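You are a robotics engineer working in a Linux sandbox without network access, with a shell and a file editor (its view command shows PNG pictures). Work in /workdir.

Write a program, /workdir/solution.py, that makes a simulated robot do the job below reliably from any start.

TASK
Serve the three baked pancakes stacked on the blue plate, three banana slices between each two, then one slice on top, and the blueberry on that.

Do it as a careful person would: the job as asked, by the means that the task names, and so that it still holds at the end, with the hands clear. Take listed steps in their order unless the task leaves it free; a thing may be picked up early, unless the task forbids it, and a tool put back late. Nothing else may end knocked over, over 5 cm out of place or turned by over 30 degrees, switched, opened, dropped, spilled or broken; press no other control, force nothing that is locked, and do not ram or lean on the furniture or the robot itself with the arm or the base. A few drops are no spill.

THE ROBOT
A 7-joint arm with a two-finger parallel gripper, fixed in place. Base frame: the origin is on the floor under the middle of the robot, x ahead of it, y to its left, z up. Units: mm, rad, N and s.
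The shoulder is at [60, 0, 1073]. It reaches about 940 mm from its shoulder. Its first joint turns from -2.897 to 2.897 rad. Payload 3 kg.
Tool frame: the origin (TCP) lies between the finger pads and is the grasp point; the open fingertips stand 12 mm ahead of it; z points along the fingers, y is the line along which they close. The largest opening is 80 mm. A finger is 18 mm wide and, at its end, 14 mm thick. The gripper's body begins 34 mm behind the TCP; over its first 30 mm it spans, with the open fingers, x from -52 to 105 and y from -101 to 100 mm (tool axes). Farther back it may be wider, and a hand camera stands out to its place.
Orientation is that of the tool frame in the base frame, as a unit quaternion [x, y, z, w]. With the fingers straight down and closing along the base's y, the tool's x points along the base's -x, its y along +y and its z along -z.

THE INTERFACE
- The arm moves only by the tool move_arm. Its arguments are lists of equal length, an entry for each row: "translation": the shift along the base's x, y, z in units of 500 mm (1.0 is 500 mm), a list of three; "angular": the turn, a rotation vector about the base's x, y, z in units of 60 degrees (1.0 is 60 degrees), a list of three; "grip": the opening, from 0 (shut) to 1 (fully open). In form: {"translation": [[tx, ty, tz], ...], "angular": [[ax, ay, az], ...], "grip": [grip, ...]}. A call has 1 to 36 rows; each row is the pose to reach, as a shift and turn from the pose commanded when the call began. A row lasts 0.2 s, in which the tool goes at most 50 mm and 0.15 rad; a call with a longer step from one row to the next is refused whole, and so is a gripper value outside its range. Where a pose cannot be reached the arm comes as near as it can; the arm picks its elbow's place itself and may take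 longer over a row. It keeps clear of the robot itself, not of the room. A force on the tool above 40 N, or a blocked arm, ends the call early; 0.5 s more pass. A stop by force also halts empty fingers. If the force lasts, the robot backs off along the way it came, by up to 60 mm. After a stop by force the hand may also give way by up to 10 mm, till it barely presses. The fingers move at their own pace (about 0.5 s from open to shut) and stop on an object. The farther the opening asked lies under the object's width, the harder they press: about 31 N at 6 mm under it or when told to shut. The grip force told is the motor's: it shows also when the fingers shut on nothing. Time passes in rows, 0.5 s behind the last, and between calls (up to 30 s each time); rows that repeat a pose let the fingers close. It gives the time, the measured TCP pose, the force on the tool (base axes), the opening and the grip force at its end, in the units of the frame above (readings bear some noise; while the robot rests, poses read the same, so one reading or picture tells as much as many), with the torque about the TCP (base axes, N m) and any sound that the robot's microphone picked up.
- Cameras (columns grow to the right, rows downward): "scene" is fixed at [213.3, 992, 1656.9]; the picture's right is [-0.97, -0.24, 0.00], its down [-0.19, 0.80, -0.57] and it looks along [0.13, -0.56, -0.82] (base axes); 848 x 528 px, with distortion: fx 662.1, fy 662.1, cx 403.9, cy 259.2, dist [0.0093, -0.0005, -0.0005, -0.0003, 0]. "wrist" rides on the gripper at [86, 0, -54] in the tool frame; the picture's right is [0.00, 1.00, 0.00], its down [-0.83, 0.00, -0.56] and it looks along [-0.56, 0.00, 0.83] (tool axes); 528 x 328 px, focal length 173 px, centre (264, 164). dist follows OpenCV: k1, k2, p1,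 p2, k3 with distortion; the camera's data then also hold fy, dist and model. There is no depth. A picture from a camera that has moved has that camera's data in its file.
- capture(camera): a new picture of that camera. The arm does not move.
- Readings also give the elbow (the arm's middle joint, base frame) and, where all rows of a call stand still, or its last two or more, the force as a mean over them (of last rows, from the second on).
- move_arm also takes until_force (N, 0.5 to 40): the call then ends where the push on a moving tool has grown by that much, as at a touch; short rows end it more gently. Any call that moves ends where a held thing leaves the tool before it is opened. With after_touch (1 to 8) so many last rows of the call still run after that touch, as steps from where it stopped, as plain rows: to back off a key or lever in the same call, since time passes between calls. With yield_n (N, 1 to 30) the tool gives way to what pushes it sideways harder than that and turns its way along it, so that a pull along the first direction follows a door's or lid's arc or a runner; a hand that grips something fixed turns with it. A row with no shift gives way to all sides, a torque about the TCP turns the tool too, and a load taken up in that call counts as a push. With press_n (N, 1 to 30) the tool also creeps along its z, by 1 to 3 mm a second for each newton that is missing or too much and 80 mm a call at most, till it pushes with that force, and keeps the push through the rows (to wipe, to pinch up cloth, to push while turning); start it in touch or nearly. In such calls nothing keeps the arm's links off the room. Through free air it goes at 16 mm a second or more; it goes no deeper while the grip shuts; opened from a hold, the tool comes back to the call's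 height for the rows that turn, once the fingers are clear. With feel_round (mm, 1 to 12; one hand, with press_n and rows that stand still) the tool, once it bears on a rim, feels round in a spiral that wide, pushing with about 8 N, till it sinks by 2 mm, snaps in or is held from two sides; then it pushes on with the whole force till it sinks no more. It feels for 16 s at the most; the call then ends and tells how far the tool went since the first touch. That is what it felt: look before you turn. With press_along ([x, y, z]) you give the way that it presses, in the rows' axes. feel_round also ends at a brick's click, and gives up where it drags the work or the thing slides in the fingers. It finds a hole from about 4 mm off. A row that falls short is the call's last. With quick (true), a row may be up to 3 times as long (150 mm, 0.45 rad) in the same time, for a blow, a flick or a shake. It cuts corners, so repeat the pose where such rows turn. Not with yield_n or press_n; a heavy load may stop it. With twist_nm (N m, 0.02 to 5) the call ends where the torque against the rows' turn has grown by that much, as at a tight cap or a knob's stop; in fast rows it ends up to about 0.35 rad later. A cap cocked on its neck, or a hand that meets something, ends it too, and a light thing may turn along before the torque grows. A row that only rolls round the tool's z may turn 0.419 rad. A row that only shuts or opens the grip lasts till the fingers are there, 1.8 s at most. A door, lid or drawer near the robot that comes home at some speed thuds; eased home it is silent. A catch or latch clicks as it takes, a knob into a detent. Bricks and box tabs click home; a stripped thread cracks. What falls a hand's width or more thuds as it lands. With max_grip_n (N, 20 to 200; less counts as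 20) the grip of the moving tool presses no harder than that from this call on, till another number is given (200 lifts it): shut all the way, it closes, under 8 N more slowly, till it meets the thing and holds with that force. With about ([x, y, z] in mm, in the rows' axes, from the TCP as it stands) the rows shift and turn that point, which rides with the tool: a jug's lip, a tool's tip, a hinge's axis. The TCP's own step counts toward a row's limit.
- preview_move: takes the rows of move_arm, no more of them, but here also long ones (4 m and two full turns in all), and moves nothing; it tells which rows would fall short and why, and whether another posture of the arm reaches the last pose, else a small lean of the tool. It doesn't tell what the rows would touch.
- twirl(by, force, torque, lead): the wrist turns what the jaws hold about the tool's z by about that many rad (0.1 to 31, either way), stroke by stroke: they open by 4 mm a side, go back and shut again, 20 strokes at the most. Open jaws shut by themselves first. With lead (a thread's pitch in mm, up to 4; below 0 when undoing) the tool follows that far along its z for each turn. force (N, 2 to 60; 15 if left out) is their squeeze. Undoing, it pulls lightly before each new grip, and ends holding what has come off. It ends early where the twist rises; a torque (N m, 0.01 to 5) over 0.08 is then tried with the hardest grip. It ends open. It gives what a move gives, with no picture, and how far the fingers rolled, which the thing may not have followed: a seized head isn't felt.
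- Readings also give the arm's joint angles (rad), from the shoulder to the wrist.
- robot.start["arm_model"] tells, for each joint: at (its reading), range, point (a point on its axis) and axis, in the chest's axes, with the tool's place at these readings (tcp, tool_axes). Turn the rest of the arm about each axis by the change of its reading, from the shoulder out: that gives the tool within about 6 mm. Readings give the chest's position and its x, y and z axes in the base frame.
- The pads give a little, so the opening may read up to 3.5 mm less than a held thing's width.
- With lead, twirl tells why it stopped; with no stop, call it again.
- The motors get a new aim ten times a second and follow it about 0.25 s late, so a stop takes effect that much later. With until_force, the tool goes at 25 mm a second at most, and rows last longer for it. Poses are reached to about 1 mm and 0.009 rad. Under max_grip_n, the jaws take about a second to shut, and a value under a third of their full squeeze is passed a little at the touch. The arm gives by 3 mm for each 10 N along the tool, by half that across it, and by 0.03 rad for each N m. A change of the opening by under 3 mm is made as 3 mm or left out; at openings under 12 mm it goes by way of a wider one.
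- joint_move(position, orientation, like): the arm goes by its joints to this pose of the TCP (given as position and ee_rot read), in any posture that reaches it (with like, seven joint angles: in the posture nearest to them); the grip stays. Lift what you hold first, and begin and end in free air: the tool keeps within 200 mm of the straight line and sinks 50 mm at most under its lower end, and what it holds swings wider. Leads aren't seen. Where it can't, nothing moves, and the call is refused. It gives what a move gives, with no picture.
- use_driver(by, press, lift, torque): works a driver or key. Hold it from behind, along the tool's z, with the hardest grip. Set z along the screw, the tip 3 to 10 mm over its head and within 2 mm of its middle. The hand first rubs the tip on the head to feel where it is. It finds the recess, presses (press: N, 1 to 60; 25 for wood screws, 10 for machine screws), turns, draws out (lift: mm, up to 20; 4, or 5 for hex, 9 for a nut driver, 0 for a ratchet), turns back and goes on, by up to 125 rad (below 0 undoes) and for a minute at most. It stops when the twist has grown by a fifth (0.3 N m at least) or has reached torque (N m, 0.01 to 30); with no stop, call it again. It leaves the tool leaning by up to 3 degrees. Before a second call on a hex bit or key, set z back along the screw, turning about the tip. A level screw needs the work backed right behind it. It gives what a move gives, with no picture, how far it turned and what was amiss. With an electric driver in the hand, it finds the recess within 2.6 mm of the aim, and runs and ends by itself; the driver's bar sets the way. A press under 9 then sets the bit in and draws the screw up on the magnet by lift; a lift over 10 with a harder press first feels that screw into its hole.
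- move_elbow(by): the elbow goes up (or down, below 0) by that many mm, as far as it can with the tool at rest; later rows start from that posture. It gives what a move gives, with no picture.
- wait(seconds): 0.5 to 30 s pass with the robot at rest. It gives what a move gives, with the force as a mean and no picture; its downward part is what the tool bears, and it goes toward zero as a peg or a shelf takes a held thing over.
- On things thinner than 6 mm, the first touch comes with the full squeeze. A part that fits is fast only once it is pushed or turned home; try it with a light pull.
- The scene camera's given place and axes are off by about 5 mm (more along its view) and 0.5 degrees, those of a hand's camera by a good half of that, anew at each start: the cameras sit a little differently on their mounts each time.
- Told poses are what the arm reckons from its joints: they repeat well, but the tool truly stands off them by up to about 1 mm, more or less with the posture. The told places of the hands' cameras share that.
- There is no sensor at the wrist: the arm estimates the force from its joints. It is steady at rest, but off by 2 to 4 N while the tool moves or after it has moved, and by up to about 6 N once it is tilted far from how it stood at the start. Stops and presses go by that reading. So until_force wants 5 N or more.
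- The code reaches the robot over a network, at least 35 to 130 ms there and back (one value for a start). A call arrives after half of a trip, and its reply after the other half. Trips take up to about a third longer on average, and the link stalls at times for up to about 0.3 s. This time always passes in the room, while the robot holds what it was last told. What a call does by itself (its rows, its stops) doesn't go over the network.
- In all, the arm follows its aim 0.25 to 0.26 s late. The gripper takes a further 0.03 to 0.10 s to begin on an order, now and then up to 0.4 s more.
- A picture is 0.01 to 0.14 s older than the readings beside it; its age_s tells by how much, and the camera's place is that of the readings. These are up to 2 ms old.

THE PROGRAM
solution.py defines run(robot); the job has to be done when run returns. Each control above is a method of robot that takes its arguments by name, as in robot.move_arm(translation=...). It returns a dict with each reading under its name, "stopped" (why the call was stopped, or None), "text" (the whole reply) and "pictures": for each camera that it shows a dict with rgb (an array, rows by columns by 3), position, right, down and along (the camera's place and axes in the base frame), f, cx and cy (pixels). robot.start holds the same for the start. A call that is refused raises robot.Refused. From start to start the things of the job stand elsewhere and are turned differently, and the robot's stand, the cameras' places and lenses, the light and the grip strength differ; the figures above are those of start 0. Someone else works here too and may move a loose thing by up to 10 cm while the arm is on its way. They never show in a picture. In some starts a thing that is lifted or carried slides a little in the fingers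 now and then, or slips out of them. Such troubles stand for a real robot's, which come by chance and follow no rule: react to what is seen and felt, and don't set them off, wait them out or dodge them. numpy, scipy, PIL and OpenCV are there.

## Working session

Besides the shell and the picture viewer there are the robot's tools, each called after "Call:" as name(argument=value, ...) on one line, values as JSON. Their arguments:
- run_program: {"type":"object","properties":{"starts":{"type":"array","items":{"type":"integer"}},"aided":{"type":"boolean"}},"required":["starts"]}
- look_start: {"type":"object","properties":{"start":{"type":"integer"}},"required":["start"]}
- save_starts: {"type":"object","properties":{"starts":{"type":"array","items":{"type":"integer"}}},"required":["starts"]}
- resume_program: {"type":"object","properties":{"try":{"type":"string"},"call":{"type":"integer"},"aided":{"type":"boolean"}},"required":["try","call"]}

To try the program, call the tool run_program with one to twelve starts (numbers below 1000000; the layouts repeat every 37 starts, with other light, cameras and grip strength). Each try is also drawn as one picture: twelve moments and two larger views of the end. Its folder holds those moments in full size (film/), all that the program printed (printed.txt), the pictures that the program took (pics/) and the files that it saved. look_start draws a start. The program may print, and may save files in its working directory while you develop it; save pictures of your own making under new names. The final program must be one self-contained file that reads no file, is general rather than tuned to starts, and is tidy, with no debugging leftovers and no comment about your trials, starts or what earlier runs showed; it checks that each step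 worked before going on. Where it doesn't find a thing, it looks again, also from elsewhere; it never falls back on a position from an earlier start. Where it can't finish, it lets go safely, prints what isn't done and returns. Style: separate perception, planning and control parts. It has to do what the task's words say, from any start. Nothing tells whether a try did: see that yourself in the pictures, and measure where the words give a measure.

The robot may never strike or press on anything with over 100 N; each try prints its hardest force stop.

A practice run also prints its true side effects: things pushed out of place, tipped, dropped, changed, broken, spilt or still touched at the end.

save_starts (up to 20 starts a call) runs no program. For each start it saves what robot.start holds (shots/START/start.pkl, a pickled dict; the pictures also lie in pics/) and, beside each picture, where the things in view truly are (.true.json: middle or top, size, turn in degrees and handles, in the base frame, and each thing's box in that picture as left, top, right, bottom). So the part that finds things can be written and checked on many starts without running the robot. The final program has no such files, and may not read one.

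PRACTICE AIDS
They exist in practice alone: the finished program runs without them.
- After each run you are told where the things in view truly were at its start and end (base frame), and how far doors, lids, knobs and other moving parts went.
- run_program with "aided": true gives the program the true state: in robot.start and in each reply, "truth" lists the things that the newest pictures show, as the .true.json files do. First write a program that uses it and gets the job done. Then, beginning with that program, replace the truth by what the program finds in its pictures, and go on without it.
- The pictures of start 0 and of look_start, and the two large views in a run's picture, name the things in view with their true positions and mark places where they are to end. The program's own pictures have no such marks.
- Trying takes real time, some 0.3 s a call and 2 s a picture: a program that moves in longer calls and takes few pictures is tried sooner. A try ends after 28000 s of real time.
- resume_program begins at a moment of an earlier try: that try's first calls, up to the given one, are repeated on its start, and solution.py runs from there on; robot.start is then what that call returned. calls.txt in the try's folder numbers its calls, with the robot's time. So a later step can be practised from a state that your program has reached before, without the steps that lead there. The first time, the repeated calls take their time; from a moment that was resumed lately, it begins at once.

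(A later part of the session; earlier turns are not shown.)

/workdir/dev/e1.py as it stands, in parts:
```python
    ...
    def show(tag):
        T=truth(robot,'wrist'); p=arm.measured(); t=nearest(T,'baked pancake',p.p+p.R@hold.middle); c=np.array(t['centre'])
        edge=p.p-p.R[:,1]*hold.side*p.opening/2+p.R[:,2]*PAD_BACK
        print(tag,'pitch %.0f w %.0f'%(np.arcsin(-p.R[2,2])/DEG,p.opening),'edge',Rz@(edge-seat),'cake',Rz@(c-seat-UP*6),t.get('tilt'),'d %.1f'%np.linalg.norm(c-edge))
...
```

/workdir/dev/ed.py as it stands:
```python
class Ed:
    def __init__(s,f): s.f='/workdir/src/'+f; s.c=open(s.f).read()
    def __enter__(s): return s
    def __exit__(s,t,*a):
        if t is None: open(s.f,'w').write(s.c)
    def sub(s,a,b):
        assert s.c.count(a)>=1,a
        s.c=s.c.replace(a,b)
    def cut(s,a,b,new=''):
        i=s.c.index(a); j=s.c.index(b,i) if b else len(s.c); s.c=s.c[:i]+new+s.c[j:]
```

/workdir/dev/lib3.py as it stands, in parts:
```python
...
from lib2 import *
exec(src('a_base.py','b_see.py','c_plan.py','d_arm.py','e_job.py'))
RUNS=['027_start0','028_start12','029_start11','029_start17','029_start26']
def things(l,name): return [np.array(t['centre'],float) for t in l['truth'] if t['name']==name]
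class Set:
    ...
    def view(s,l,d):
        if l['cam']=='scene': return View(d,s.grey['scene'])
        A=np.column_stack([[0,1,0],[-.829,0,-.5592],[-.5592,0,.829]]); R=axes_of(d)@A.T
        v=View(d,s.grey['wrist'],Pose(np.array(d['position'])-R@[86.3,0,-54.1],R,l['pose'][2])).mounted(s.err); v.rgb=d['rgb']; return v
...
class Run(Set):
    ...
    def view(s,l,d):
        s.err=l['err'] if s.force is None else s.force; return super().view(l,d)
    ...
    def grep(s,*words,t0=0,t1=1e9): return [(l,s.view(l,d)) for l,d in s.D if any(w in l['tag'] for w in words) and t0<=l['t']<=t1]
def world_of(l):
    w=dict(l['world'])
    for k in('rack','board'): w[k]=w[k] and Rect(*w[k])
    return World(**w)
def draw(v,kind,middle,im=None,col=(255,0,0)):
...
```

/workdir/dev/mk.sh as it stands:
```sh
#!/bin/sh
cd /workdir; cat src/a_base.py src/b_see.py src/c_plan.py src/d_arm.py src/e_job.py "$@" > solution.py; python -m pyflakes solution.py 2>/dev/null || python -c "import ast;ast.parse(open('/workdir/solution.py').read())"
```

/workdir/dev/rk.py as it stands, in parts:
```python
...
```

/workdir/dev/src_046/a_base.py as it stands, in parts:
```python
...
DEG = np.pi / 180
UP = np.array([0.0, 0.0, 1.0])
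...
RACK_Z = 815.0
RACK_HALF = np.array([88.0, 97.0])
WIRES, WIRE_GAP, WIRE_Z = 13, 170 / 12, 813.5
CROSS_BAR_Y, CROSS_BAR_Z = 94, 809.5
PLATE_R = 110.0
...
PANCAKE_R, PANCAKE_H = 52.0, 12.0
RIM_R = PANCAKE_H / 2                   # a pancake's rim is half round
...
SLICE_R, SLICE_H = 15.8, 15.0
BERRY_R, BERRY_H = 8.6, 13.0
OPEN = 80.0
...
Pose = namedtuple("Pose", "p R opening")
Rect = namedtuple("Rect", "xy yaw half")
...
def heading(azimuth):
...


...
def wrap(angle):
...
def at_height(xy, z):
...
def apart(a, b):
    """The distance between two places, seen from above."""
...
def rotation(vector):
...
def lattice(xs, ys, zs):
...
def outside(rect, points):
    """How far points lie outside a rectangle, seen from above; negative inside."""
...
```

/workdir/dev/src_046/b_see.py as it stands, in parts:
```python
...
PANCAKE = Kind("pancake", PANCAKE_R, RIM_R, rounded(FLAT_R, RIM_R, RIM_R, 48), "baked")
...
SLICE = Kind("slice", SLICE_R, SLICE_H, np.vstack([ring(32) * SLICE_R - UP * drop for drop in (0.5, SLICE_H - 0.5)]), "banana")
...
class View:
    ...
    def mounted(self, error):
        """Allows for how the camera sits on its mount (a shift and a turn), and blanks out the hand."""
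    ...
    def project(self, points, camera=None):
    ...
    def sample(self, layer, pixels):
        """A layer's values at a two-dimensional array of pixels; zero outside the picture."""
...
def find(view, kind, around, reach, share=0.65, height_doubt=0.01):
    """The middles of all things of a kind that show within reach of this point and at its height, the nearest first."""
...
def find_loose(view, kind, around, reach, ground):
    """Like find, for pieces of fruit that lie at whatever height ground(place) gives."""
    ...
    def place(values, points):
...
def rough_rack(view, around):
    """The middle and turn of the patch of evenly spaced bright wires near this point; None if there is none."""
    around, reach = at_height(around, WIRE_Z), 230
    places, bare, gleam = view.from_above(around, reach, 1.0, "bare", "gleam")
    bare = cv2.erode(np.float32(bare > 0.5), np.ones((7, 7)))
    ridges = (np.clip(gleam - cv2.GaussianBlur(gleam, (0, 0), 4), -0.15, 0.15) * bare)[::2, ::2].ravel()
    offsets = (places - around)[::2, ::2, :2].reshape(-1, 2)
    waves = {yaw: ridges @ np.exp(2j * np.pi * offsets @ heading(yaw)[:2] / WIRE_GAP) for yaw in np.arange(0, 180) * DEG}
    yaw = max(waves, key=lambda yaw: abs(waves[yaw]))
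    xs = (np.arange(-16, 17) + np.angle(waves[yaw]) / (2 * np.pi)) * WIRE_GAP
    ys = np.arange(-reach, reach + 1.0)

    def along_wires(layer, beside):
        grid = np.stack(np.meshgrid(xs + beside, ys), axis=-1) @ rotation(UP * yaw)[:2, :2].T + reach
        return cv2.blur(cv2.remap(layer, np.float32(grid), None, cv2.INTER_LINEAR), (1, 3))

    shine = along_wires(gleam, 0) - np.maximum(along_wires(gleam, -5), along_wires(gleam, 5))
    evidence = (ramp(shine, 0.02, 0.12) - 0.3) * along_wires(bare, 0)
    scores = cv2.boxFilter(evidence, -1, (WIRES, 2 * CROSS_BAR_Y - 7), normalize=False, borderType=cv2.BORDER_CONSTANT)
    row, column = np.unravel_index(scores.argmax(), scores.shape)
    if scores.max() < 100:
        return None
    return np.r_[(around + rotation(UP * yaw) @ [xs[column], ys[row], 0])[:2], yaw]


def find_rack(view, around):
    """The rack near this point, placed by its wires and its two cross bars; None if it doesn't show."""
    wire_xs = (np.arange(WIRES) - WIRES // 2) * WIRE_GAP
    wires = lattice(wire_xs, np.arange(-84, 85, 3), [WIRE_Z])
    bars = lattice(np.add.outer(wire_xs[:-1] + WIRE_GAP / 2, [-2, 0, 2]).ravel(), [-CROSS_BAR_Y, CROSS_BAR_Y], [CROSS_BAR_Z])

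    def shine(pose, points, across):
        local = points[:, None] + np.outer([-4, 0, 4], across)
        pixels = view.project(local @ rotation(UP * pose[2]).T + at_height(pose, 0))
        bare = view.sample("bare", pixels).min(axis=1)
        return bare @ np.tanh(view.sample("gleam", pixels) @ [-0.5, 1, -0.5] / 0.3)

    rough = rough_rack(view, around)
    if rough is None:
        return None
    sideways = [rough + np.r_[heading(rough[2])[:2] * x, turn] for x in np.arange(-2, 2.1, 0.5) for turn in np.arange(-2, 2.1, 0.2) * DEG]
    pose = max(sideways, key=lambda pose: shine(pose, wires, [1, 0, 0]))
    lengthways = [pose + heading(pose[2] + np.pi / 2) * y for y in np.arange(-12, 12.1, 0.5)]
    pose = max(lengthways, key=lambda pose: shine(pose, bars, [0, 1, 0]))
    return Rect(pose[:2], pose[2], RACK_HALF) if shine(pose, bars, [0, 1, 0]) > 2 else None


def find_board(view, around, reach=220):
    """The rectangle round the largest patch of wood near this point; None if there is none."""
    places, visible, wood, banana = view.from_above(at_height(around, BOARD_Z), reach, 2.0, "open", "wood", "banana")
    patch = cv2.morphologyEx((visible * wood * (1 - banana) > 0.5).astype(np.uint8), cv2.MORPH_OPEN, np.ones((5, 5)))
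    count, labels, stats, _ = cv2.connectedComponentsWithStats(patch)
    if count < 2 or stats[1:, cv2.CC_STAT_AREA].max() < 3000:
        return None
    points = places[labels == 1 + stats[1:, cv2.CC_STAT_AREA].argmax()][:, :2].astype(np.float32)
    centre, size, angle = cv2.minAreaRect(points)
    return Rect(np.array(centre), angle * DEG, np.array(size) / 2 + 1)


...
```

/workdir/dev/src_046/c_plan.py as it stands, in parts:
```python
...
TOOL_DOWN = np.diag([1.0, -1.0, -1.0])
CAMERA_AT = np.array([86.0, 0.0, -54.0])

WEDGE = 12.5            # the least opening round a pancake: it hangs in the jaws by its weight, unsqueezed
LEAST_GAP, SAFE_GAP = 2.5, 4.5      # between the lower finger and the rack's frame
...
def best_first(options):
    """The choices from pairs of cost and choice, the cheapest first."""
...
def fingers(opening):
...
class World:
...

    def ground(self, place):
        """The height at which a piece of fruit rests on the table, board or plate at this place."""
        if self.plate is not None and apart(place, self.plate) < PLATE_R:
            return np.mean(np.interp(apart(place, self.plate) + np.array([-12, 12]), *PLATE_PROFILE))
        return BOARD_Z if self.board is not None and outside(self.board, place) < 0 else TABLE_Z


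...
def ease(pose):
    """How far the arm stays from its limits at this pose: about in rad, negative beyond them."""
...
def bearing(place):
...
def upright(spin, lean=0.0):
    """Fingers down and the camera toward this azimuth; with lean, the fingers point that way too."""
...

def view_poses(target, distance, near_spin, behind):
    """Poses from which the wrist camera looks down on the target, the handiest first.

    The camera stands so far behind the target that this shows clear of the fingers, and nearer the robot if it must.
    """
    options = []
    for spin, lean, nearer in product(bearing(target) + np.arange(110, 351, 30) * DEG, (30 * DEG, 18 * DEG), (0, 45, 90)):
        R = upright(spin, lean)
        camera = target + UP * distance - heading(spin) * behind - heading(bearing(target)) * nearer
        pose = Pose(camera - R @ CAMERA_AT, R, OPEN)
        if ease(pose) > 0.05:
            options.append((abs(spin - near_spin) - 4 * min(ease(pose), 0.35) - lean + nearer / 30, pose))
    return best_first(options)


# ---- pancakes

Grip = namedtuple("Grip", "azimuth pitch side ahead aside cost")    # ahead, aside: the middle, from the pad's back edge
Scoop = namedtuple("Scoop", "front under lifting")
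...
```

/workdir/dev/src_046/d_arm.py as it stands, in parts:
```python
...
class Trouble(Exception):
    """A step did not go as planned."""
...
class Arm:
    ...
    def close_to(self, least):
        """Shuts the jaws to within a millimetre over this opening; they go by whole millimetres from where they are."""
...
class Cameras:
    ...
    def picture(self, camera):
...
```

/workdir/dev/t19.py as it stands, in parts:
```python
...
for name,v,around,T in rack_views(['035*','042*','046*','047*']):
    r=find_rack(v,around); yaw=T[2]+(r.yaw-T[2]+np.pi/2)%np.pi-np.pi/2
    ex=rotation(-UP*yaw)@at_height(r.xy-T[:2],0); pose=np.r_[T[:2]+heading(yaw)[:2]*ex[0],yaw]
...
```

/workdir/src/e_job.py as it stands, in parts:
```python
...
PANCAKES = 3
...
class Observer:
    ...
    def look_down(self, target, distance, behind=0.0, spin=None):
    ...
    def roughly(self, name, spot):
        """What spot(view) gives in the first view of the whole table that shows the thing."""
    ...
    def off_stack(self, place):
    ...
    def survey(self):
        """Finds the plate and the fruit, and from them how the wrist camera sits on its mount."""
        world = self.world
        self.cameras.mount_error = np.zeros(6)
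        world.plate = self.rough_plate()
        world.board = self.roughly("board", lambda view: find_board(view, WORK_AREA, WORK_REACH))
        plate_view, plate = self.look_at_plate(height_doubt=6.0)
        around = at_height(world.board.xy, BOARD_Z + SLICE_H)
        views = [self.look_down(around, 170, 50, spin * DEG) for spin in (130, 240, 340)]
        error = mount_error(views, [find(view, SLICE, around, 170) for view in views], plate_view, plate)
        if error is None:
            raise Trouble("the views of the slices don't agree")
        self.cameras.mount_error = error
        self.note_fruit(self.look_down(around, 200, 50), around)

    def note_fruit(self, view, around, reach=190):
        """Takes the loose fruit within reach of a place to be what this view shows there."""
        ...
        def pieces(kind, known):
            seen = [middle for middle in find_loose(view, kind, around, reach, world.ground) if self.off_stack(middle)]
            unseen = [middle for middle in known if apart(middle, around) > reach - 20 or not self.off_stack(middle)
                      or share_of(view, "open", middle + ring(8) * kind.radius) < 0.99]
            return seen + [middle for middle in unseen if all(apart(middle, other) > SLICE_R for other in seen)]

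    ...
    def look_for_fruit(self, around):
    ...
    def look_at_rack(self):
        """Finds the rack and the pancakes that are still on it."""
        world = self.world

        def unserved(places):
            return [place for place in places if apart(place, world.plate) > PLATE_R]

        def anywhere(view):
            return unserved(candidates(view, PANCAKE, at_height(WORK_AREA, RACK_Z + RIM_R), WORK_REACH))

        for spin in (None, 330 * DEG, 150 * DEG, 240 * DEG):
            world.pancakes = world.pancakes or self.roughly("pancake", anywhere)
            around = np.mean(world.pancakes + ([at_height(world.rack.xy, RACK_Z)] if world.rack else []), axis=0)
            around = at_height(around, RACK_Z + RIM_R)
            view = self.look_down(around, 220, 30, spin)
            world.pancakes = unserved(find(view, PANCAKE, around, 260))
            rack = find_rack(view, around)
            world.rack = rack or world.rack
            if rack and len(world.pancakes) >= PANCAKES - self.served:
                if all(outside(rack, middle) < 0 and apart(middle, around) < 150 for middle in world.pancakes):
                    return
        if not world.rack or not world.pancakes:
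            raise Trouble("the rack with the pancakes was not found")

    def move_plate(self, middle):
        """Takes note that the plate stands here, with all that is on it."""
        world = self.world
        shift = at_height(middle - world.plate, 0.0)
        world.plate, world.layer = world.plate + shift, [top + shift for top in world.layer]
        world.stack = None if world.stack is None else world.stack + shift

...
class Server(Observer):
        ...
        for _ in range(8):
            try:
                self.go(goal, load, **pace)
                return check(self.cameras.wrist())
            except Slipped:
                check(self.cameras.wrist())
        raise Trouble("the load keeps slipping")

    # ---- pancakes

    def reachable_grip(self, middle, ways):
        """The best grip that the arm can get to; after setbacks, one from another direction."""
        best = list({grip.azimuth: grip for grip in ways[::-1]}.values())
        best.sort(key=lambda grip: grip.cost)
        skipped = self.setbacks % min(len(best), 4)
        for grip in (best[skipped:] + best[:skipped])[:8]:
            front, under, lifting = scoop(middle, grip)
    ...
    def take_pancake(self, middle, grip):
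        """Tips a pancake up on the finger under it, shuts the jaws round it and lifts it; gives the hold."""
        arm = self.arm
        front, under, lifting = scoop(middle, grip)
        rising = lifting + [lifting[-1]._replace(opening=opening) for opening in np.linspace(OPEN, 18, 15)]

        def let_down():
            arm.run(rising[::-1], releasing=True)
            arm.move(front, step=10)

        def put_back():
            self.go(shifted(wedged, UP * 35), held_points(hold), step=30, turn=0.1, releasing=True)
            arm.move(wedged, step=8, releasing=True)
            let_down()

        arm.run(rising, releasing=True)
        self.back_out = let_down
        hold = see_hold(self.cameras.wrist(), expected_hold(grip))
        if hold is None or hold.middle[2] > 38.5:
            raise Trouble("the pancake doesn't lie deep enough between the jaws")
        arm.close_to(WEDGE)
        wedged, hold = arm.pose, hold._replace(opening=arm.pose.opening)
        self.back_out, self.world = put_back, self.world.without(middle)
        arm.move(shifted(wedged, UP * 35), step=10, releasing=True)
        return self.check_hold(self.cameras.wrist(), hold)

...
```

View /workdir/dev/a.png

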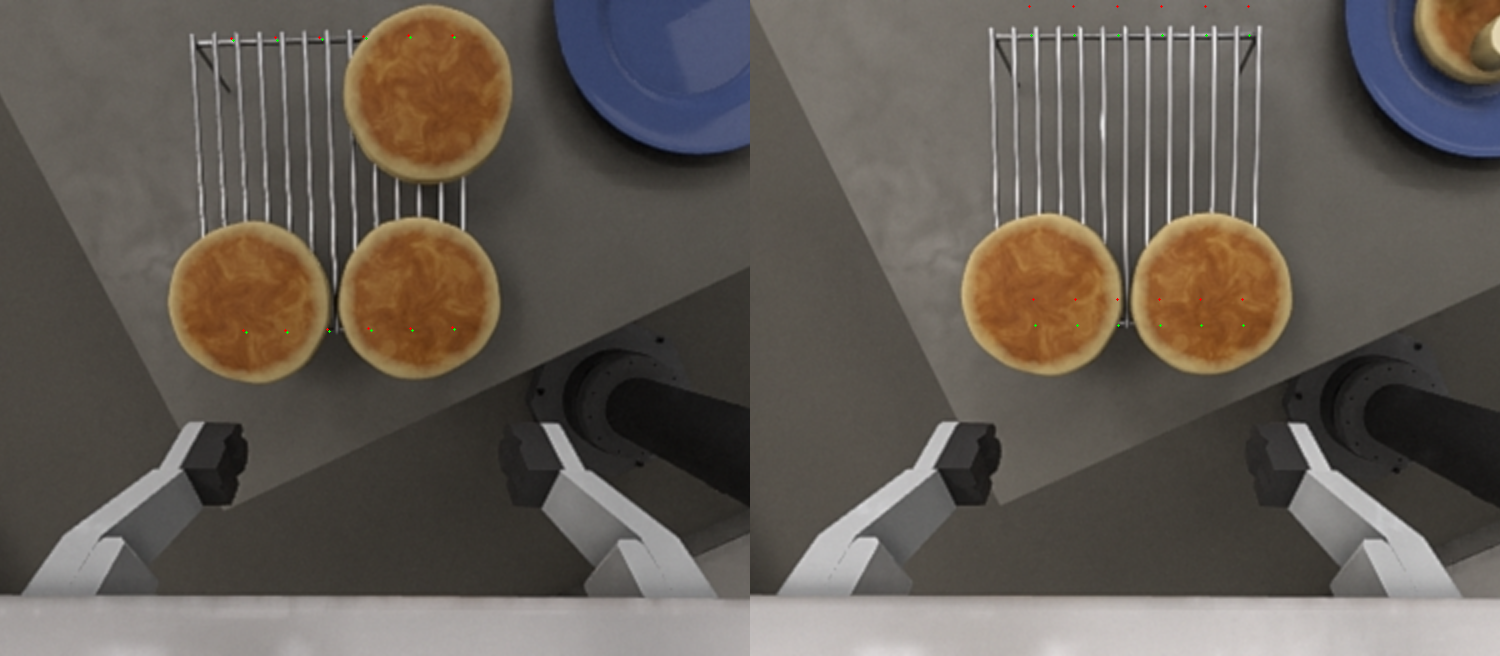

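```bash
cd /workdir/dev; sed -i 's/^    r=find_rack(v,around); yaw=/    r=find_rack(v,around)\n    if r is None: print("none",name,rough_rack(v,around),T); cv2.imwrite("\/tmp\/none_%s.png"%name[-9:].replace(" ",""),v.rgb[:,:,::-1]); continue\n    yaw=/' t19.py; python t19.py && python t20.py
```

```text
none 46_start3737 t34 [306.2 747.9   2.4] [279.  720.   -0.8]
none 46_start4004 t36 [308.  716.1   2.3] [280.  694.   -0.9]
none 47_start7525 t33 [170.9 811.7   2.5] [146.  781.   -0.7]
none 47_start7525 t37 [186.2 820.6   2.4] [146.  781.   -0.7]
none 47_start7791 t38 [220.5 611.    2.3] [194.  590.   -0.9]
131
[[-1.  11.   0.1 -1.2 -1.8]
 [-1.  12.   0.1 -0.9 -1.4]
 [-0.5 13.9  0.3 -0.4 -1. ]
 [ 1.5 21.4  0.5  0.   0.1]
 [ 2.5 39.   0.8  0.4  1.3]
 [ 3.2 42.6  0.9  0.8  2.1]
 [ 4.  48.9  1.   0.8  2.5]]
```

View /workdir/dev/a.png

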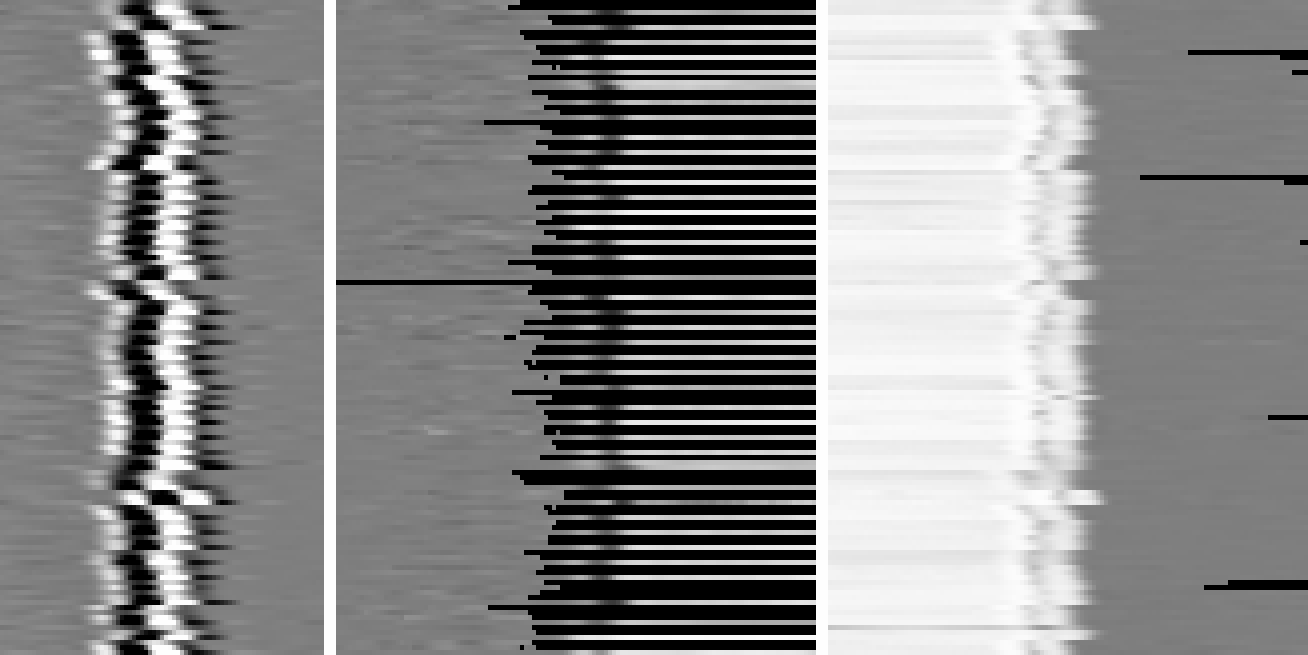

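```bash
cd /workdir/dev; python -c "
import cv2,glob,numpy as np
I=[cv2.imread(f) for f in sorted(glob.glob('/tmp/none_*'))]; I+= [I[0]*0]
cv2.imwrite('b.png',np.vstack([np.hstack(I[:3]),np.hstack(I[3:6])]))"
```

```text
(no output)
```

View /workdir/dev/b.png

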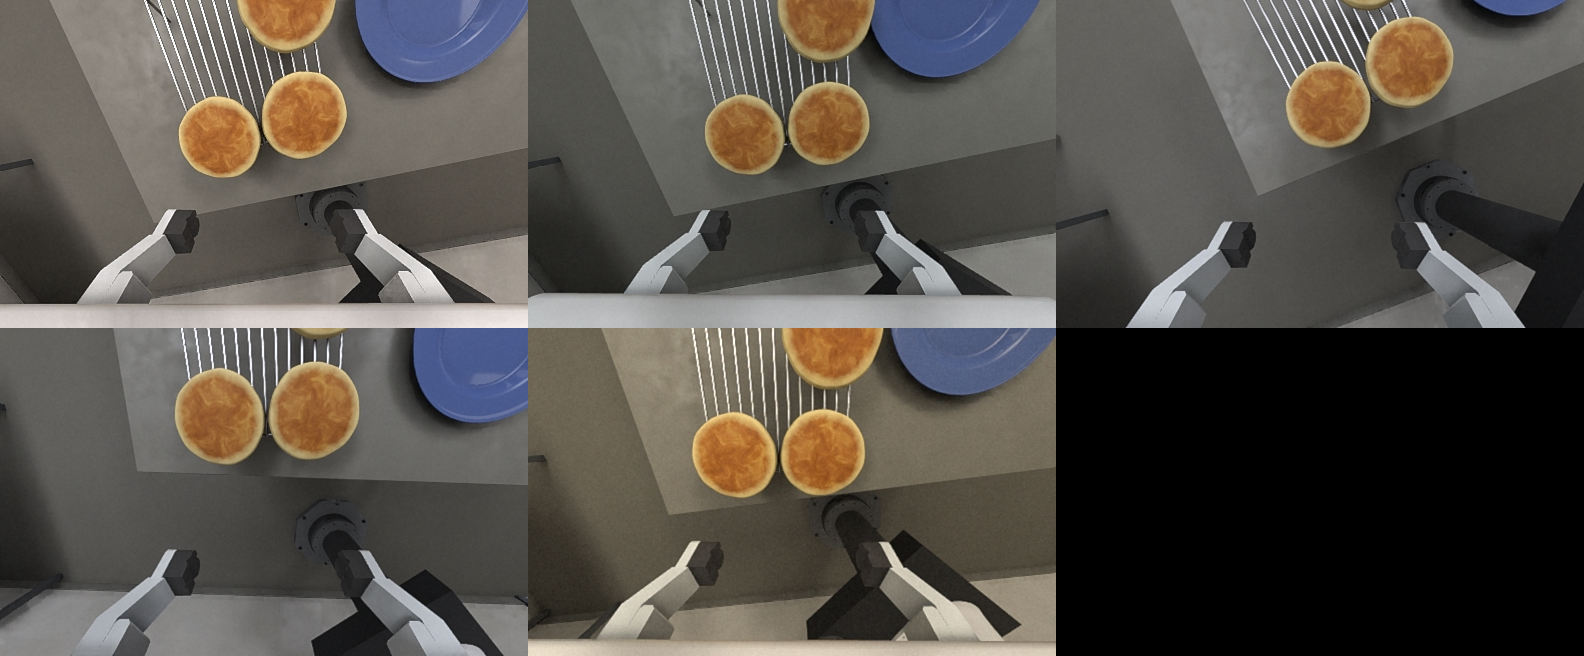

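```bash
cd /workdir/dev; cat > t20.py <<'E'
import pickle,numpy as np,cv2
O=pickle.load(open('/tmp/rk.pkl','rb')); np.set_printoptions(precision=1,suppress=True,linewidth=200)
for thr in (0.2,0.3,0.4):
  R=[]
  for name,ys,B,yy,s,b,dyaw,ex in O:
    ev=s-thr*b
    def E(y,side): 
        u=side*(yy-y); return ev[(u<97)&(u>60)].sum()-0*ev[u>97].sum()
    cum=lambda y:ev[np.abs(yy-y)<96].sum()
    C=np.array([cum(y) for y in ys]); near=b[(yy<-85)&(yy>-100)].mean()
    tot=C/2+B
    k=tot.argmax(); far=np.abs(ys-ys[k])>4
    R.append((near,ys[B.argmax()],ys[C.argmax()],ys[C.argmax()]-ys[B.argmax()],ys[k],tot[k]-tot[far].max()))
  R=np.array(R)
  for m in (R[:,0]<2,R[:,0]>=2): print(thr,m.sum()); print(np.percentile(R[m],[0,10,50,90,100],axis=0).T[1:].round(1).tolist())
E
python t20.py
```

```text
0.2 88
[[-1.0, -0.5, 1.0, 2.5, 4.0], [-1.0, 0.0, 1.5, 2.6, 4.0], [-0.5, 0.0, 0.5, 1.0, 1.5], [-1.0, -0.5, 1.2, 2.5, 4.0], [17.1, 21.1, 26.6, 36.3, 41.7]]
0.2 43
[[-0.5, 0.0, 1.5, 2.5, 4.0], [-0.5, 0.1, 2.0, 6.5, 8.0], [-1.0, -0.5, 0.5, 4.5, 6.5], [-0.5, 0.0, 1.5, 2.5, 4.0], [35.0, 42.0, 49.1, 67.0, 69.9]]
0.3 88
[[-1.0, -0.5, 1.0, 2.5, 4.0], [-1.0, -0.5, 1.5, 2.5, 3.5], [-0.5, -0.5, 0.0, 0.5, 1.0], [-1.0, -0.5, 1.0, 2.5, 4.0], [21.0, 25.4, 31.0, 42.6, 48.5]]
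0.3 43
[[-0.5, 0.0, 1.5, 2.5, 4.0], [-1.0, 0.0, 2.0, 6.0, 8.0], [-1.0, -0.5, 0.0, 4.5, 6.5], [-0.5, 0.0, 1.5, 2.5, 4.0], [36.6, 44.1, 51.9, 66.1, 71.8]]
0.4 88
[[-1.0, -0.5, 1.0, 2.5, 4.0], [-5.0, -1.0, 1.0, 2.0, 3.5], [-5.5, -0.5, 0.0, 0.5, 0.5], [-1.5, -0.5, 1.0, 2.5, 4.0], [18.1, 24.6, 31.4, 43.8, 49.8]]
0.4 43
[[-0.5, 0.0, 1.5, 2.5, 4.0], [-1.0, 0.0, 1.5, 6.0, 8.0], [-1.0, -0.5, -0.5, 4.0, 6.5], [-0.5, 0.0, 1.5, 2.5, 4.0], [36.0, 46.3, 55.1, 68.8, 76.0]]
```

```bash
cd /workdir && python - <<'E'
import sys; sys.path.insert(0,'dev')
from ed import Ed
with Ed('b_see.py') as e:
    e.cut('def find_rack(view, around):','def find_board(','''def find_rack(view, around):
    """The rack near this point, placed by its wires, their ends and its two cross bars; None if it doesn't show."""
    wire_xs = (np.arange(WIRES) - WIRES // 2) * WIRE_GAP
    wires = lattice(wire_xs, np.arange(-84, 85, 3), [WIRE_Z])
    ends = lattice(wire_xs, np.outer([-1, 1], np.arange(70, 96)).ravel(), [WIRE_Z])
    bars = lattice(np.add.outer(wire_xs[:-1] + WIRE_GAP / 2, [-2, 0, 2]).ravel(), [-CROSS_BAR_Y, CROSS_BAR_Y], [CROSS_BAR_Z])

    def shine(pose, points, across, least=0.0):
        """How much brighter than their sides the visible ones of these points are, beyond the least."""
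        local = points[:, None] + np.outer([-4, 0, 4], across)
        pixels = view.project(local @ rotation(UP * pose[2]).T + at_height(pose, 0))
        visible = view.sample("bare", pixels).min(axis=1) > 0.99
        return visible @ (np.tanh(view.sample("gleam", pixels) @ [-0.5, 1, -0.5] / 0.3) - least)

    rough = rough_rack(view, around)
    if rough is None:
        return None
    sideways = [rough + np.r_[heading(rough[2])[:2] * x, turn]
                for x, turn in product(np.arange(-2, 2.1, 0.5), np.arange(-2, 2.1, 0.2) * DEG)]
    pose = max(sideways, key=lambda pose: shine(pose, wires, [1, 0, 0]))
    lengthways = [pose + heading(pose[2] + np.pi / 2) * y for y in np.arange(-12, 12.1, 0.5)]
    pose = max(lengthways, key=lambda pose: shine(pose, bars, [0, 1, 0]) + shine(pose, ends, [1, 0, 0], 0.3))
    return Rect(pose[:2], pose[2], RACK_HALF) if shine(pose, bars, [0, 1, 0]) > 6 else None


''')
    e.sub('(WIRES, 2 * CROSS_BAR_Y - 7)','(WIRES, 2 * CROSS_BAR_Y + 1)')
E
cd dev; cat > t19.py <<'E'
from rk import *
from multiprocessing import Pool
np.set_printoptions(precision=1,suppress=True,linewidth=250)
def job(r):
  out=[]
  S=Run(r)
  for l,d in S.D:
    if 'look_down/look_at_rack' in l['tag'] and l['cam']=='wrist' and l['world']['pancakes']:
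        w=world_of(l); T=[t for t in l['truth'] if t['name']=='pancake rack']
        if not T: continue
        around=at_height(np.mean(w.pancakes+([at_height(w.rack.xy,RACK_Z)] if w.rack else []),axis=0),821)
        v=S.view(l,d); T=np.r_[T[0]['centre'][:2],T[0]['yaw']*DEG]; k=find_rack(v,around); ro=rough_rack(v,around)
        if k is None: print('none',r[-12:],l['t']); continue
        P=[p for p in find(v,PANCAKE,around,200) if apart(p,w.plate)>110]; TP=things(l,'baked pancake')
        pe=np.mean([p-min(TP,key=lambda t:apart(t,p)) for p in P],0); Rz=rotation(-UP*T[2])
        out.append(np.r_[(Rz@at_height(ro[:2]-T[:2],0))[:2],(Rz@at_height(k.xy-T[:2],0))[:2],(Rz@(at_height(k.xy-T[:2],0)-pe))[:2],((k.yaw-T[2])/DEG+90)%180-90,len(P)])
  return out
if __name__=='__main__':
    runs=sorted(sum([glob.glob('/workdir/runs/'+a) for a in sys.argv[1:]],[]))
    with Pool(os.cpu_count()) as p: R=np.array(sum(p.map(job,runs),[]))
    for n in (3,2,1): print(n,(R[:,-1]==n).sum()); print(np.percentile(R[R[:,-1]==n],[0,10,50,90,100],axis=0))
E
nproc; time OMP_NUM_THREADS=1 python t19.py '035*' '042*' '046*' '047*'
```

```text
2
3 48
[[-1.9 -0.9 -1.5 -8.3 -1.4 -8.2 -1.2  3. ]
 [-1.3  1.3 -1.1 -1.3 -0.8 -0.9 -0.4  3. ]
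 [-0.   3.1 -0.   0.5 -0.3 -0.   0.   3. ]
 [ 1.3  4.4  1.2  1.8  0.3  0.8  0.5  3. ]
 [ 2.6  5.   2.2  3.5  0.9  1.2  0.8  3. ]]
2 41
[[-2.3  0.1 -1.8 -8.2 -1.6 -7.7 -1.   2. ]
 [-1.   2.  -1.  -7.5 -1.  -7.2 -0.6  2. ]
 [ 0.1  3.5  0.  -5.9 -0.4 -6.6 -0.2  2. ]
 [ 1.2  4.6  1.3  0.   0.3  0.1  0.2  2. ]
 [ 2.1  5.3  2.   1.8  0.6  1.1  0.6  2. ]]
1 41
[[-1.3  1.4 -1.2 -0.9 -1.5 -0.5 -0.8  1. ]
 [-0.8  1.8 -0.8 -0.2 -0.8  0.1 -0.4  1. ]
 [ 0.3  3.8  0.1  1.3  0.   0.6  0.   1. ]
 [ 1.5  5.1  1.4  2.4  0.6  1.3  0.4  1. ]
 [ 2.5  7.   2.2  4.   1.1  1.7  0.8  1. ]]
real	1m45.093s
user	2m39.378s
sys	0m4.987s
```

```bash
cd /workdir && python - <<'E'
import sys; sys.path.insert(0,'dev')
from ed import Ed
with Ed('b_see.py') as e:
    e.sub('''    wires = lattice(wire_xs, np.arange(-84, 85, 3), [WIRE_Z])
    ends = lattice(wire_xs, np.outer([-1, 1], np.arange(70, 96)).ravel(), [WIRE_Z])
''','''    middles, wires = (lattice(wire_xs, ys, [WIRE_Z]) for ys in (np.arange(-84, 85, 3), np.arange(-95, 96)))
''')
    e.sub('shine(pose, wires, [1, 0, 0]))','shine(pose, middles, [1, 0, 0]))')
    e.sub('shine(pose, ends, [1, 0, 0], 0.3)','shine(pose, wires, [1, 0, 0], 0.3)')
    e.sub('(WIRES, 2 * CROSS_BAR_Y + 1)','(WIRES, 2 * CROSS_BAR_Y + 5)')
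E
cd dev; sed -i "s/l\['t'\]); continue/l['t'],flush=True); continue/" t19.py;  time OMP_NUM_THREADS=1 python t19.py '035*' '042*' '046*' '047*'
```

```text
none 46_start3737 34.1
none 46_start4004 36.1
none 47_start7525 33.6
none 47_start7525 37.3
none 47_start7791 38.8
3 48
[[-1.9 -2.9 -1.4 -1.4 -1.5 -0.6 -0.8  3. ]
 [-1.3 -0.7 -1.1 -0.7 -0.8 -0.3 -0.5  3. ]
 [-0.   1.1 -0.1  1.3 -0.3  0.4  0.   3. ]
 [ 1.3  2.4  1.2  2.   0.3  1.2  0.4  3. ]
 [ 2.7  3.   1.8  3.5  0.6  1.4  1.   3. ]]
2 42
[[-2.4 -1.9 -1.4 -1.1 -1.3 -0.2 -1.   2. ]
 [-0.9 -0.  -1.  -0.2 -0.8  0.2 -0.6  2. ]
 [ 0.1  1.5  0.2  1.4 -0.3  0.9  0.   2. ]
 [ 1.2  2.6  1.3  2.7  0.4  1.6  0.4  2. ]
 [ 2.1  3.3  2.5  3.8  0.9  2.2  0.8  2. ]]
1 41
[[-1.3 -0.6 -1.4 -0.4 -1.5 -0.4 -0.8  1. ]
 [-0.8 -0.2 -0.8  0.  -0.8  0.4 -0.4  1. ]
 [ 0.3  1.8  0.2  1.7  0.   1.   0.   1. ]
 [ 1.5  3.2  1.5  2.9  0.6  1.7  0.4  1. ]
 [ 2.6  8.   2.2  4.   1.1  2.2  0.8  1. ]]
real	1m44.045s
user	2m49.237s
sys	0m4.196s
```

```bash
cd /workdir/dev; cat > t18.py <<'E'
from lib3 import *
import time
np.set_printoptions(precision=1,suppress=True,linewidth=250)
L=pickle.load(open('/workdir/runs/047_start7639/log.pkl','rb'))
for l in L:
    if 215<l['t']<330 and ('look_' in l['tag'] or 'carry' in l['tag']):
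        w=world_of(l); print('%.0f'%l['t'],l['tag'][:40],l['pose'][0],'stack',w.stack,'layer',*w.layer,'slices',*w.slices,'pan',*w.pancakes)
E
python t18.py
```

```text
221 look_down/look_at_plate/look_at_stack/_s [463.1 526.1 907.1] stack [527.4 536.  805. ] layer slices [754.6 224.7 787. ] pan [301.9 635.1 821. ]
230 carry/move_fruit/serve_slice/work [754.2 224.  811.6] stack [527.8 535.8 805. ] layer [507.7 561.4 820. ] slices pan [301.9 635.1 821. ]
234 carry/move_fruit/serve_slice/work [514.4 507.1 844.7] stack [527.8 535.8 805. ] layer [507.7 561.4 820. ] slices pan [301.9 635.1 821. ]
241 look_down/look_at_plate/look_at_stack/_s [463.1 525.3 906.9] stack [527.8 535.8 805. ] layer [507.7 561.4 820. ] slices pan [301.9 635.1 821. ]
245 look_down/look_for_fruit/search_fruit/se [637.9 350.4 914.4] stack [527.5 535.6 805. ] layer [515.4 506.5 820. ] [507.5 561.2 820. ] slices pan [301.9 635.1 821. ]
249 look_down/look_for_fruit/search_fruit/se [364.7 488.1 902.2] stack [527.5 535.6 805. ] layer [515.4 506.5 820. ] [507.5 561.2 820. ] slices pan [301.9 635.1 821. ]
252 look_down/look_for_fruit/search_fruit/se [397.1 663.9 902.2] stack [527.5 535.6 805. ] layer [515.4 506.5 820. ] [507.5 561.2 820. ] slices pan [301.9 635.1 821. ]
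257 look_down/look_for_fruit/work/run [442.5 517.1 902.4] stack [527.5 535.6 805. ] layer [515.4 506.5 820. ] [507.5 561.2 820. ] slices [531.  476.8 781. ] pan [301.9 635.1 821. ]
260 look_down/look_at_plate/look_at_stack/_s [483.  552.4 895.4] stack [527.5 535.6 805. ] layer [515.4 506.5 820. ] [507.5 561.2 820. ] slices pan [301.9 635.1 821. ]
264 look_down/look_for_fruit/search_fruit/se [637.3 350.4 914.6] stack [527.7 535.8 805. ] layer [515.7 506.6 820. ] [507.8 561.4 820. ] slices pan [301.9 635.1 821. ]
268 look_down/look_for_fruit/search_fruit/se [364.6 488.8 902.5] stack [527.7 535.8 805. ] layer [515.7 506.6 820. ] [507.8 561.4 820. ] slices pan [301.9 635.1 821. ]
271 look_down/look_for_fruit/search_fruit/se [397.8 664.4 902.3] stack [527.7 535.8 805. ] layer [515.7 506.6 820. ] [507.8 561.4 820. ] slices pan [301.9 635.1 821. ]
276 look_down/look_for_fruit/work/run [441.6 517.8 902.6] stack [527.7 535.8 805. ] layer [515.7 506.6 820. ] [507.8 561.4 820. ] slices [530.6 477.2 781.1] pan [301.9 635.1 821. ]
279 look_down/look_at_plate/look_at_stack/_s [463.  525.8 906.9] stack [527.7 535.8 805. ] layer [515.7 506.6 820. ] [507.8 561.4 820. ] slices pan [301.9 635.1 821. ]
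283 look_down/look_for_fruit/search_fruit/se [637.9 349.4 914.1] stack [527.3 535.8 805. ] layer [515.1 506.6 820. ] [507.3 561.4 820. ] slices pan [301.9 635.1 821. ]
287 look_down/look_for_fruit/search_fruit/se [363.9 488.4 902.7] stack [527.3 535.8 805. ] layer [515.1 506.6 820. ] [507.3 561.4 820. ] slices pan [301.9 635.1 821. ]
290 look_down/look_for_fruit/search_fruit/se [381.6 608.9 914.3] stack [527.3 535.8 805. ] layer [515.1 506.6 820. ] [507.3 561.4 820. ] slices pan [301.9 635.1 821. ]
303 look_down/look_for_fruit/work/run [619.5 441.9 902.6] stack [527.3 535.8 805. ] layer [515.1 506.6 820. ] [507.3 561.4 820. ] slices [530.9 482.1 781. ] pan [301.9 635.1 821. ]
305 look_down/look_at_plate/look_at_stack/_s [571.2 518.4 895.2] stack [527.3 535.8 805. ] layer [515.1 506.6 820. ] [507.3 561.4 820. ] slices pan [301.9 635.1 821. ]
313 look_down/look_for_fruit/search_fruit/se [680.3 389.3 902.6] stack [527.8 536.4 805. ] layer [515.6 507.1 820. ] [507.6 562.  820. ] slices pan [301.9 635.1 821. ]
323 carry/move_fruit/serve_slice/work [798.6 276.8 811.5] stack [527.8 536.4 805. ] layer [515.6 507.1 820. ] [507.6 562.  820. ] slices [820.2 350.5 787. ] pan [301.9 635.1 821. ]
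327 carry/move_fruit/serve_slice/work [558.2 543.4 845.2] stack [527.8 536.4 805. ] layer [515.6 507.1 820. ] [507.6 562.  820. ] slices [820.2 350.5 787. ] pan [301.9 635.1 821. ]
```

```bash
cd /workdir/dev; cat > t18.py <<'E'
from lib3 import *
np.set_printoptions(precision=1,suppress=True,linewidth=250)
S=Run('047_start7639'); ims=[]
print(open('/workdir/runs/047_start7639/notes.txt').readline())
V=S.grep('look_down/survey')[-1:]+S.grep('search_fruit',t0=244,t1=253)+S.grep('search_fruit',t0=312,t1=314)+S.grep('look_down/survey')[-4:-1]
for l,v in V[:6]:
    im=v.rgb.copy(); w=world_of(l)
    for f in find_loose(v,SLICE,w.board.xy if 1 else 0,400,w.ground): draw(v,SLICE,f,im)
    ims.append(im)
cv2.imwrite('a.png',np.vstack([np.hstack(ims[:3]),np.hstack(ims[3:6])])[:,:,::-1])
E
python t18.py
```

```text
mount [-0.2  0.9  3.7] [-0.  0.  0.] slices 5 berry True err [-1.  -0.8]
```

View /workdir/dev/a.png

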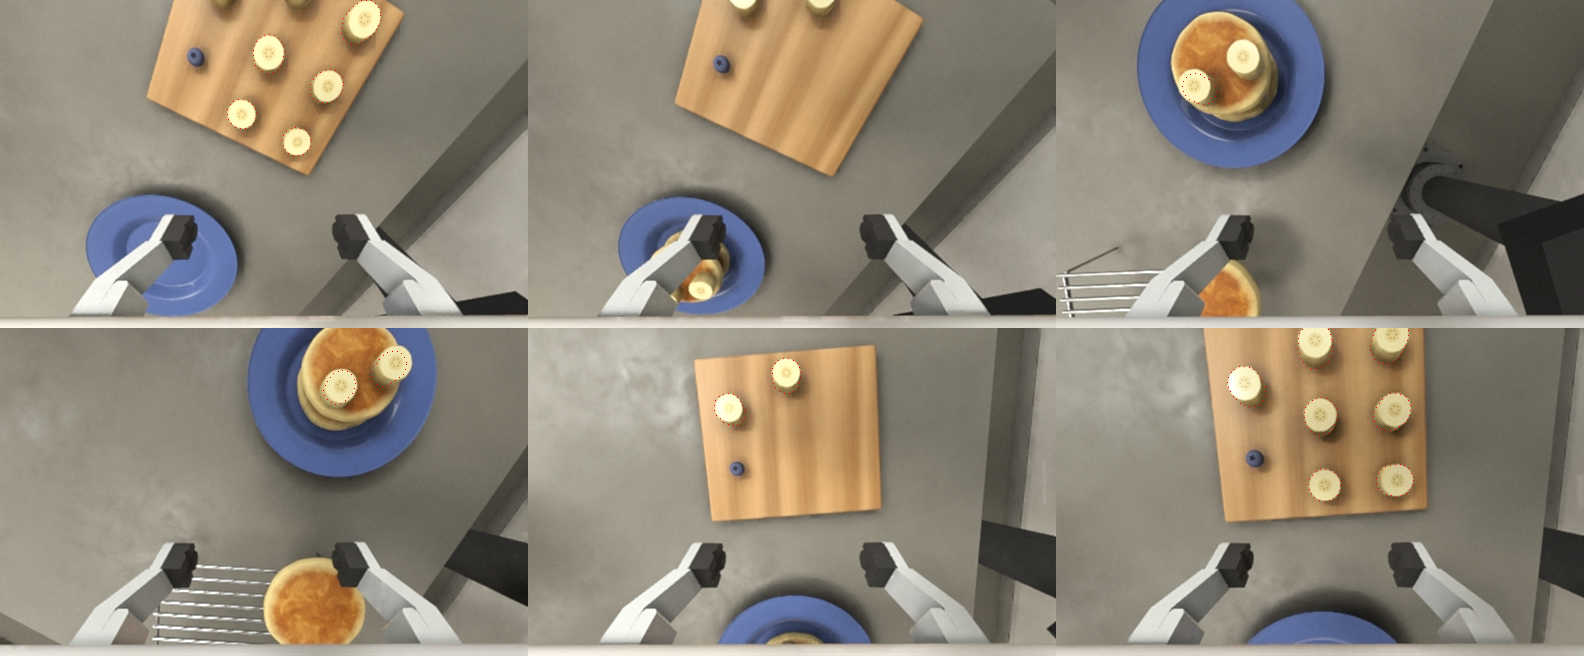

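```bash
cd /workdir && python - <<'E'
import sys; sys.path.insert(0,'dev')
from ed import Ed
with Ed('a_base.py') as e:
    e.sub('CROSS_BAR_Y, CROSS_BAR_Z = 94, 809.5','CROSS_BAR_Y, CROSS_BAR_Z = 94.5, 809.5')
with Ed('b_see.py') as e:
    e.sub('(WIRES, 2 * CROSS_BAR_Y + 5)','(WIRES, int(2 * RACK_HALF[1]) - 1)')
    e.sub('''def find_board(''','''def same_rack(first, second):
    return apart(first.xy, second.xy) < 4 and abs(wrap(2 * (first.yaw - second.yaw))) < 6 * DEG


def find_board(''')
with Ed('c_plan.py') as e:
    e.cut('def view_poses(','# ---- pancakes','''def view_poses(target, distance, near_spin, behind):
    """Poses from which the wrist camera looks down on the target, the handiest first.

    The camera stands so far behind the target that this shows clear of the fingers. If it must, it stands nearer the
    robot, and leans so as to keep the target at that height in the picture.
    """
    options = []
    for turn, tilt, nearer in product(np.arange(110, 351, 30) * DEG, np.array([0, -12, 12, 22]) * DEG, (0, 45, 90)):
        spin = bearing(target) + turn
        R = upright(spin, LEVEL_VIEW + tilt)
        pose = Pose(target + UP * distance - heading(spin) * behind - heading(bearing(target)) * nearer - R @ CAMERA_AT, R, OPEN)
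        astray = np.arctan2(behind + nearer * np.cos(turn), distance) - np.arctan2(behind, distance) - tilt
        if ease(pose) > 0.05:
            options.append((abs(spin - near_spin) - 4 * min(ease(pose), 0.35) + 8 * abs(astray) + nearer / 40, pose))
    return best_first(options)


''')
    e.sub('''CAMERA_AT = np.array([86.0, 0.0, -54.0])
''','''CAMERA_AT = np.array([86.0, 0.0, -54.0])
LEVEL_VIEW = 30 * DEG   # at this lean of the hand, its camera looks about straight down
''')
    e.sub('''    def ground(self, place):''','''    def behind_stack(self, place, eye):
        """Whether the stack, with fruit on it, may stand between an eye and this place."""
        if self.stack is None:
            return False
        way = np.linspace(0, (self.stack[2] + SLICE_H + BERRY_H - place[2]) / (eye[2] - place[2]), 12)
        return min(apart(place + (eye - place) * t, self.stack) for t in way) < PANCAKE_R

    def ground(self, place):''')
with Ed('e_job.py') as e:
    e.sub('''            seen = [middle for middle in find_loose(view, kind, around, reach, world.ground) if self.off_stack(middle)]
            unseen = [middle for middle in known if apart(middle, around) > reach - 20 or not self.off_stack(middle)
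''','''            seen = find_loose(view, kind, around, reach, world.ground)
            seen = [middle for middle in seen if not world.behind_stack(middle, view.position)]
            unseen = [middle for middle in known if apart(middle, around) > reach - 20 or world.behind_stack(middle, view.position)
''')
    e.sub('''        self.note_fruit(self.look_down(around, 200, 50), around)
''','''        for view in views:
            self.note_fruit(view.mounted(error), around)
        self.look_for_fruit(around)
''')
    e.cut('''        for spin in (None, 330 * DEG, 150 * DEG, 240 * DEG):''','''    def move_plate(''','''        racks = [world.rack] if world.rack else []
        for spin in [None, *np.array([240, 330, 150, 280, 200]) * DEG]:
            world.pancakes = world.pancakes or self.roughly("pancake", anywhere)
            around = at_height(np.mean(world.pancakes, axis=0), RACK_Z + RIM_R)
            around = (around + 3 * at_height(world.rack.xy, around[2])) / 4 if world.rack else around
            view = self.look_down(around, 220, 30, spin)
            world.pancakes, rack = unserved(find(view, PANCAKE, around, 260)), find_rack(view, around)
            if rack is None:
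                continue
            confirmed = any(same_rack(rack, other) for other in racks)
            world.rack, racks = rack, racks + [rack]
            world.pancakes = [middle for middle in world.pancakes if outside(rack, middle) < 0]
            if confirmed and len(world.pancakes) >= PANCAKES - self.served:
                return
        if len(racks) < 2 or not same_rack(*racks[-2:]) or not world.pancakes:
            raise Trouble("the rack with the pancakes was not found")

''')
    e.sub('''"""Finds the rack and the pancakes that are still on it."""''','''"""Finds the pancakes that are still on the rack, and the rack, on which two looks have to agree."""''')
    e.sub('''        arm.close_to(WEDGE)
''','''        arm.close_to(WEDGE)
        if arm.pose.opening > WEDGE + 2:
            raise Trouble("more than the pancake is between the jaws")
''')
E
sh dev/mk.sh; cat dev/lay.py; cat runs/04[67]*/closes.txt | tr ' ' '\n' | awk -F/ '$1<16{print $1}' | sort -n | uniq -c | tr '\n' ' '
```

```text
from lib3 import *
def layout(s):
    T=json.load(open(f'/workdir/shots/{s}/pics/000_scene.true.json'))['things']; g=lambda n:[t for t in T if t['name']==n]
    P=[np.array(t['centre']) for t in g('baked pancake')]
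    if len(P)<3: return None
    a=azimuth_of(P[1]-P[0]); rack=Rect((np.mean(P,0)-rotation(UP*a)@[62/3,-98/3,0])[:2],a,RACK_HALF)
    S=[np.array(t['centre']) for t in g('banana slice')]
    if len(S)<7 or not g('blueberry') or not g('blue plate'): return None
    b=dict(centre=S[4],yaw=azimuth_of(S[5]-S[3])/DEG)
    return World(plate=at_height(g('blue plate')[0]['centre'],779),rack=rack,board=Rect(np.array(b['centre'][:2]),b['yaw']*DEG,np.array([101,111.])),pancakes=P,
        slices=[at_height(t['centre'],787) for t in g('banana slice')],berry=np.array(g('blueberry')[0]['centre']))
if __name__=='__main__':
    for s in range(27):
        w=layout(s)
        if w is None: print(s,'hidden'); continue
        f=lambda p:'%3.0f@%3.0f'%(apart(p,SHOULDER),bearing(p)/DEG)
        G=grips(w.pancakes[2],w)
        print('%2d rack'%s,f(w.rack.xy),'yaw%4.0f'%((w.rack.yaw-bearing(w.rack.xy))/DEG),'plate',f(w.plate),'gap%4.0f'%(outside(w.rack,w.plate)-110),'board',f(w.board.xy),'far',f(w.pancakes[2]),
          len(G),G and 'D%.0f p%.0f a%.0f/%.0f c%.1f'%(wrap(G[0].azimuth-bearing(w.pancakes[2]))/DEG,G[0].pitch/DEG,G[0].ahead,G[0].aside,G[0].cost))
      6 12.6       3 12.7       8 12.8       3 12.9       4 13.0       3 13.1       5 13.2       7 13.3       6 13.4       2 13.6       1 15.7 
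```

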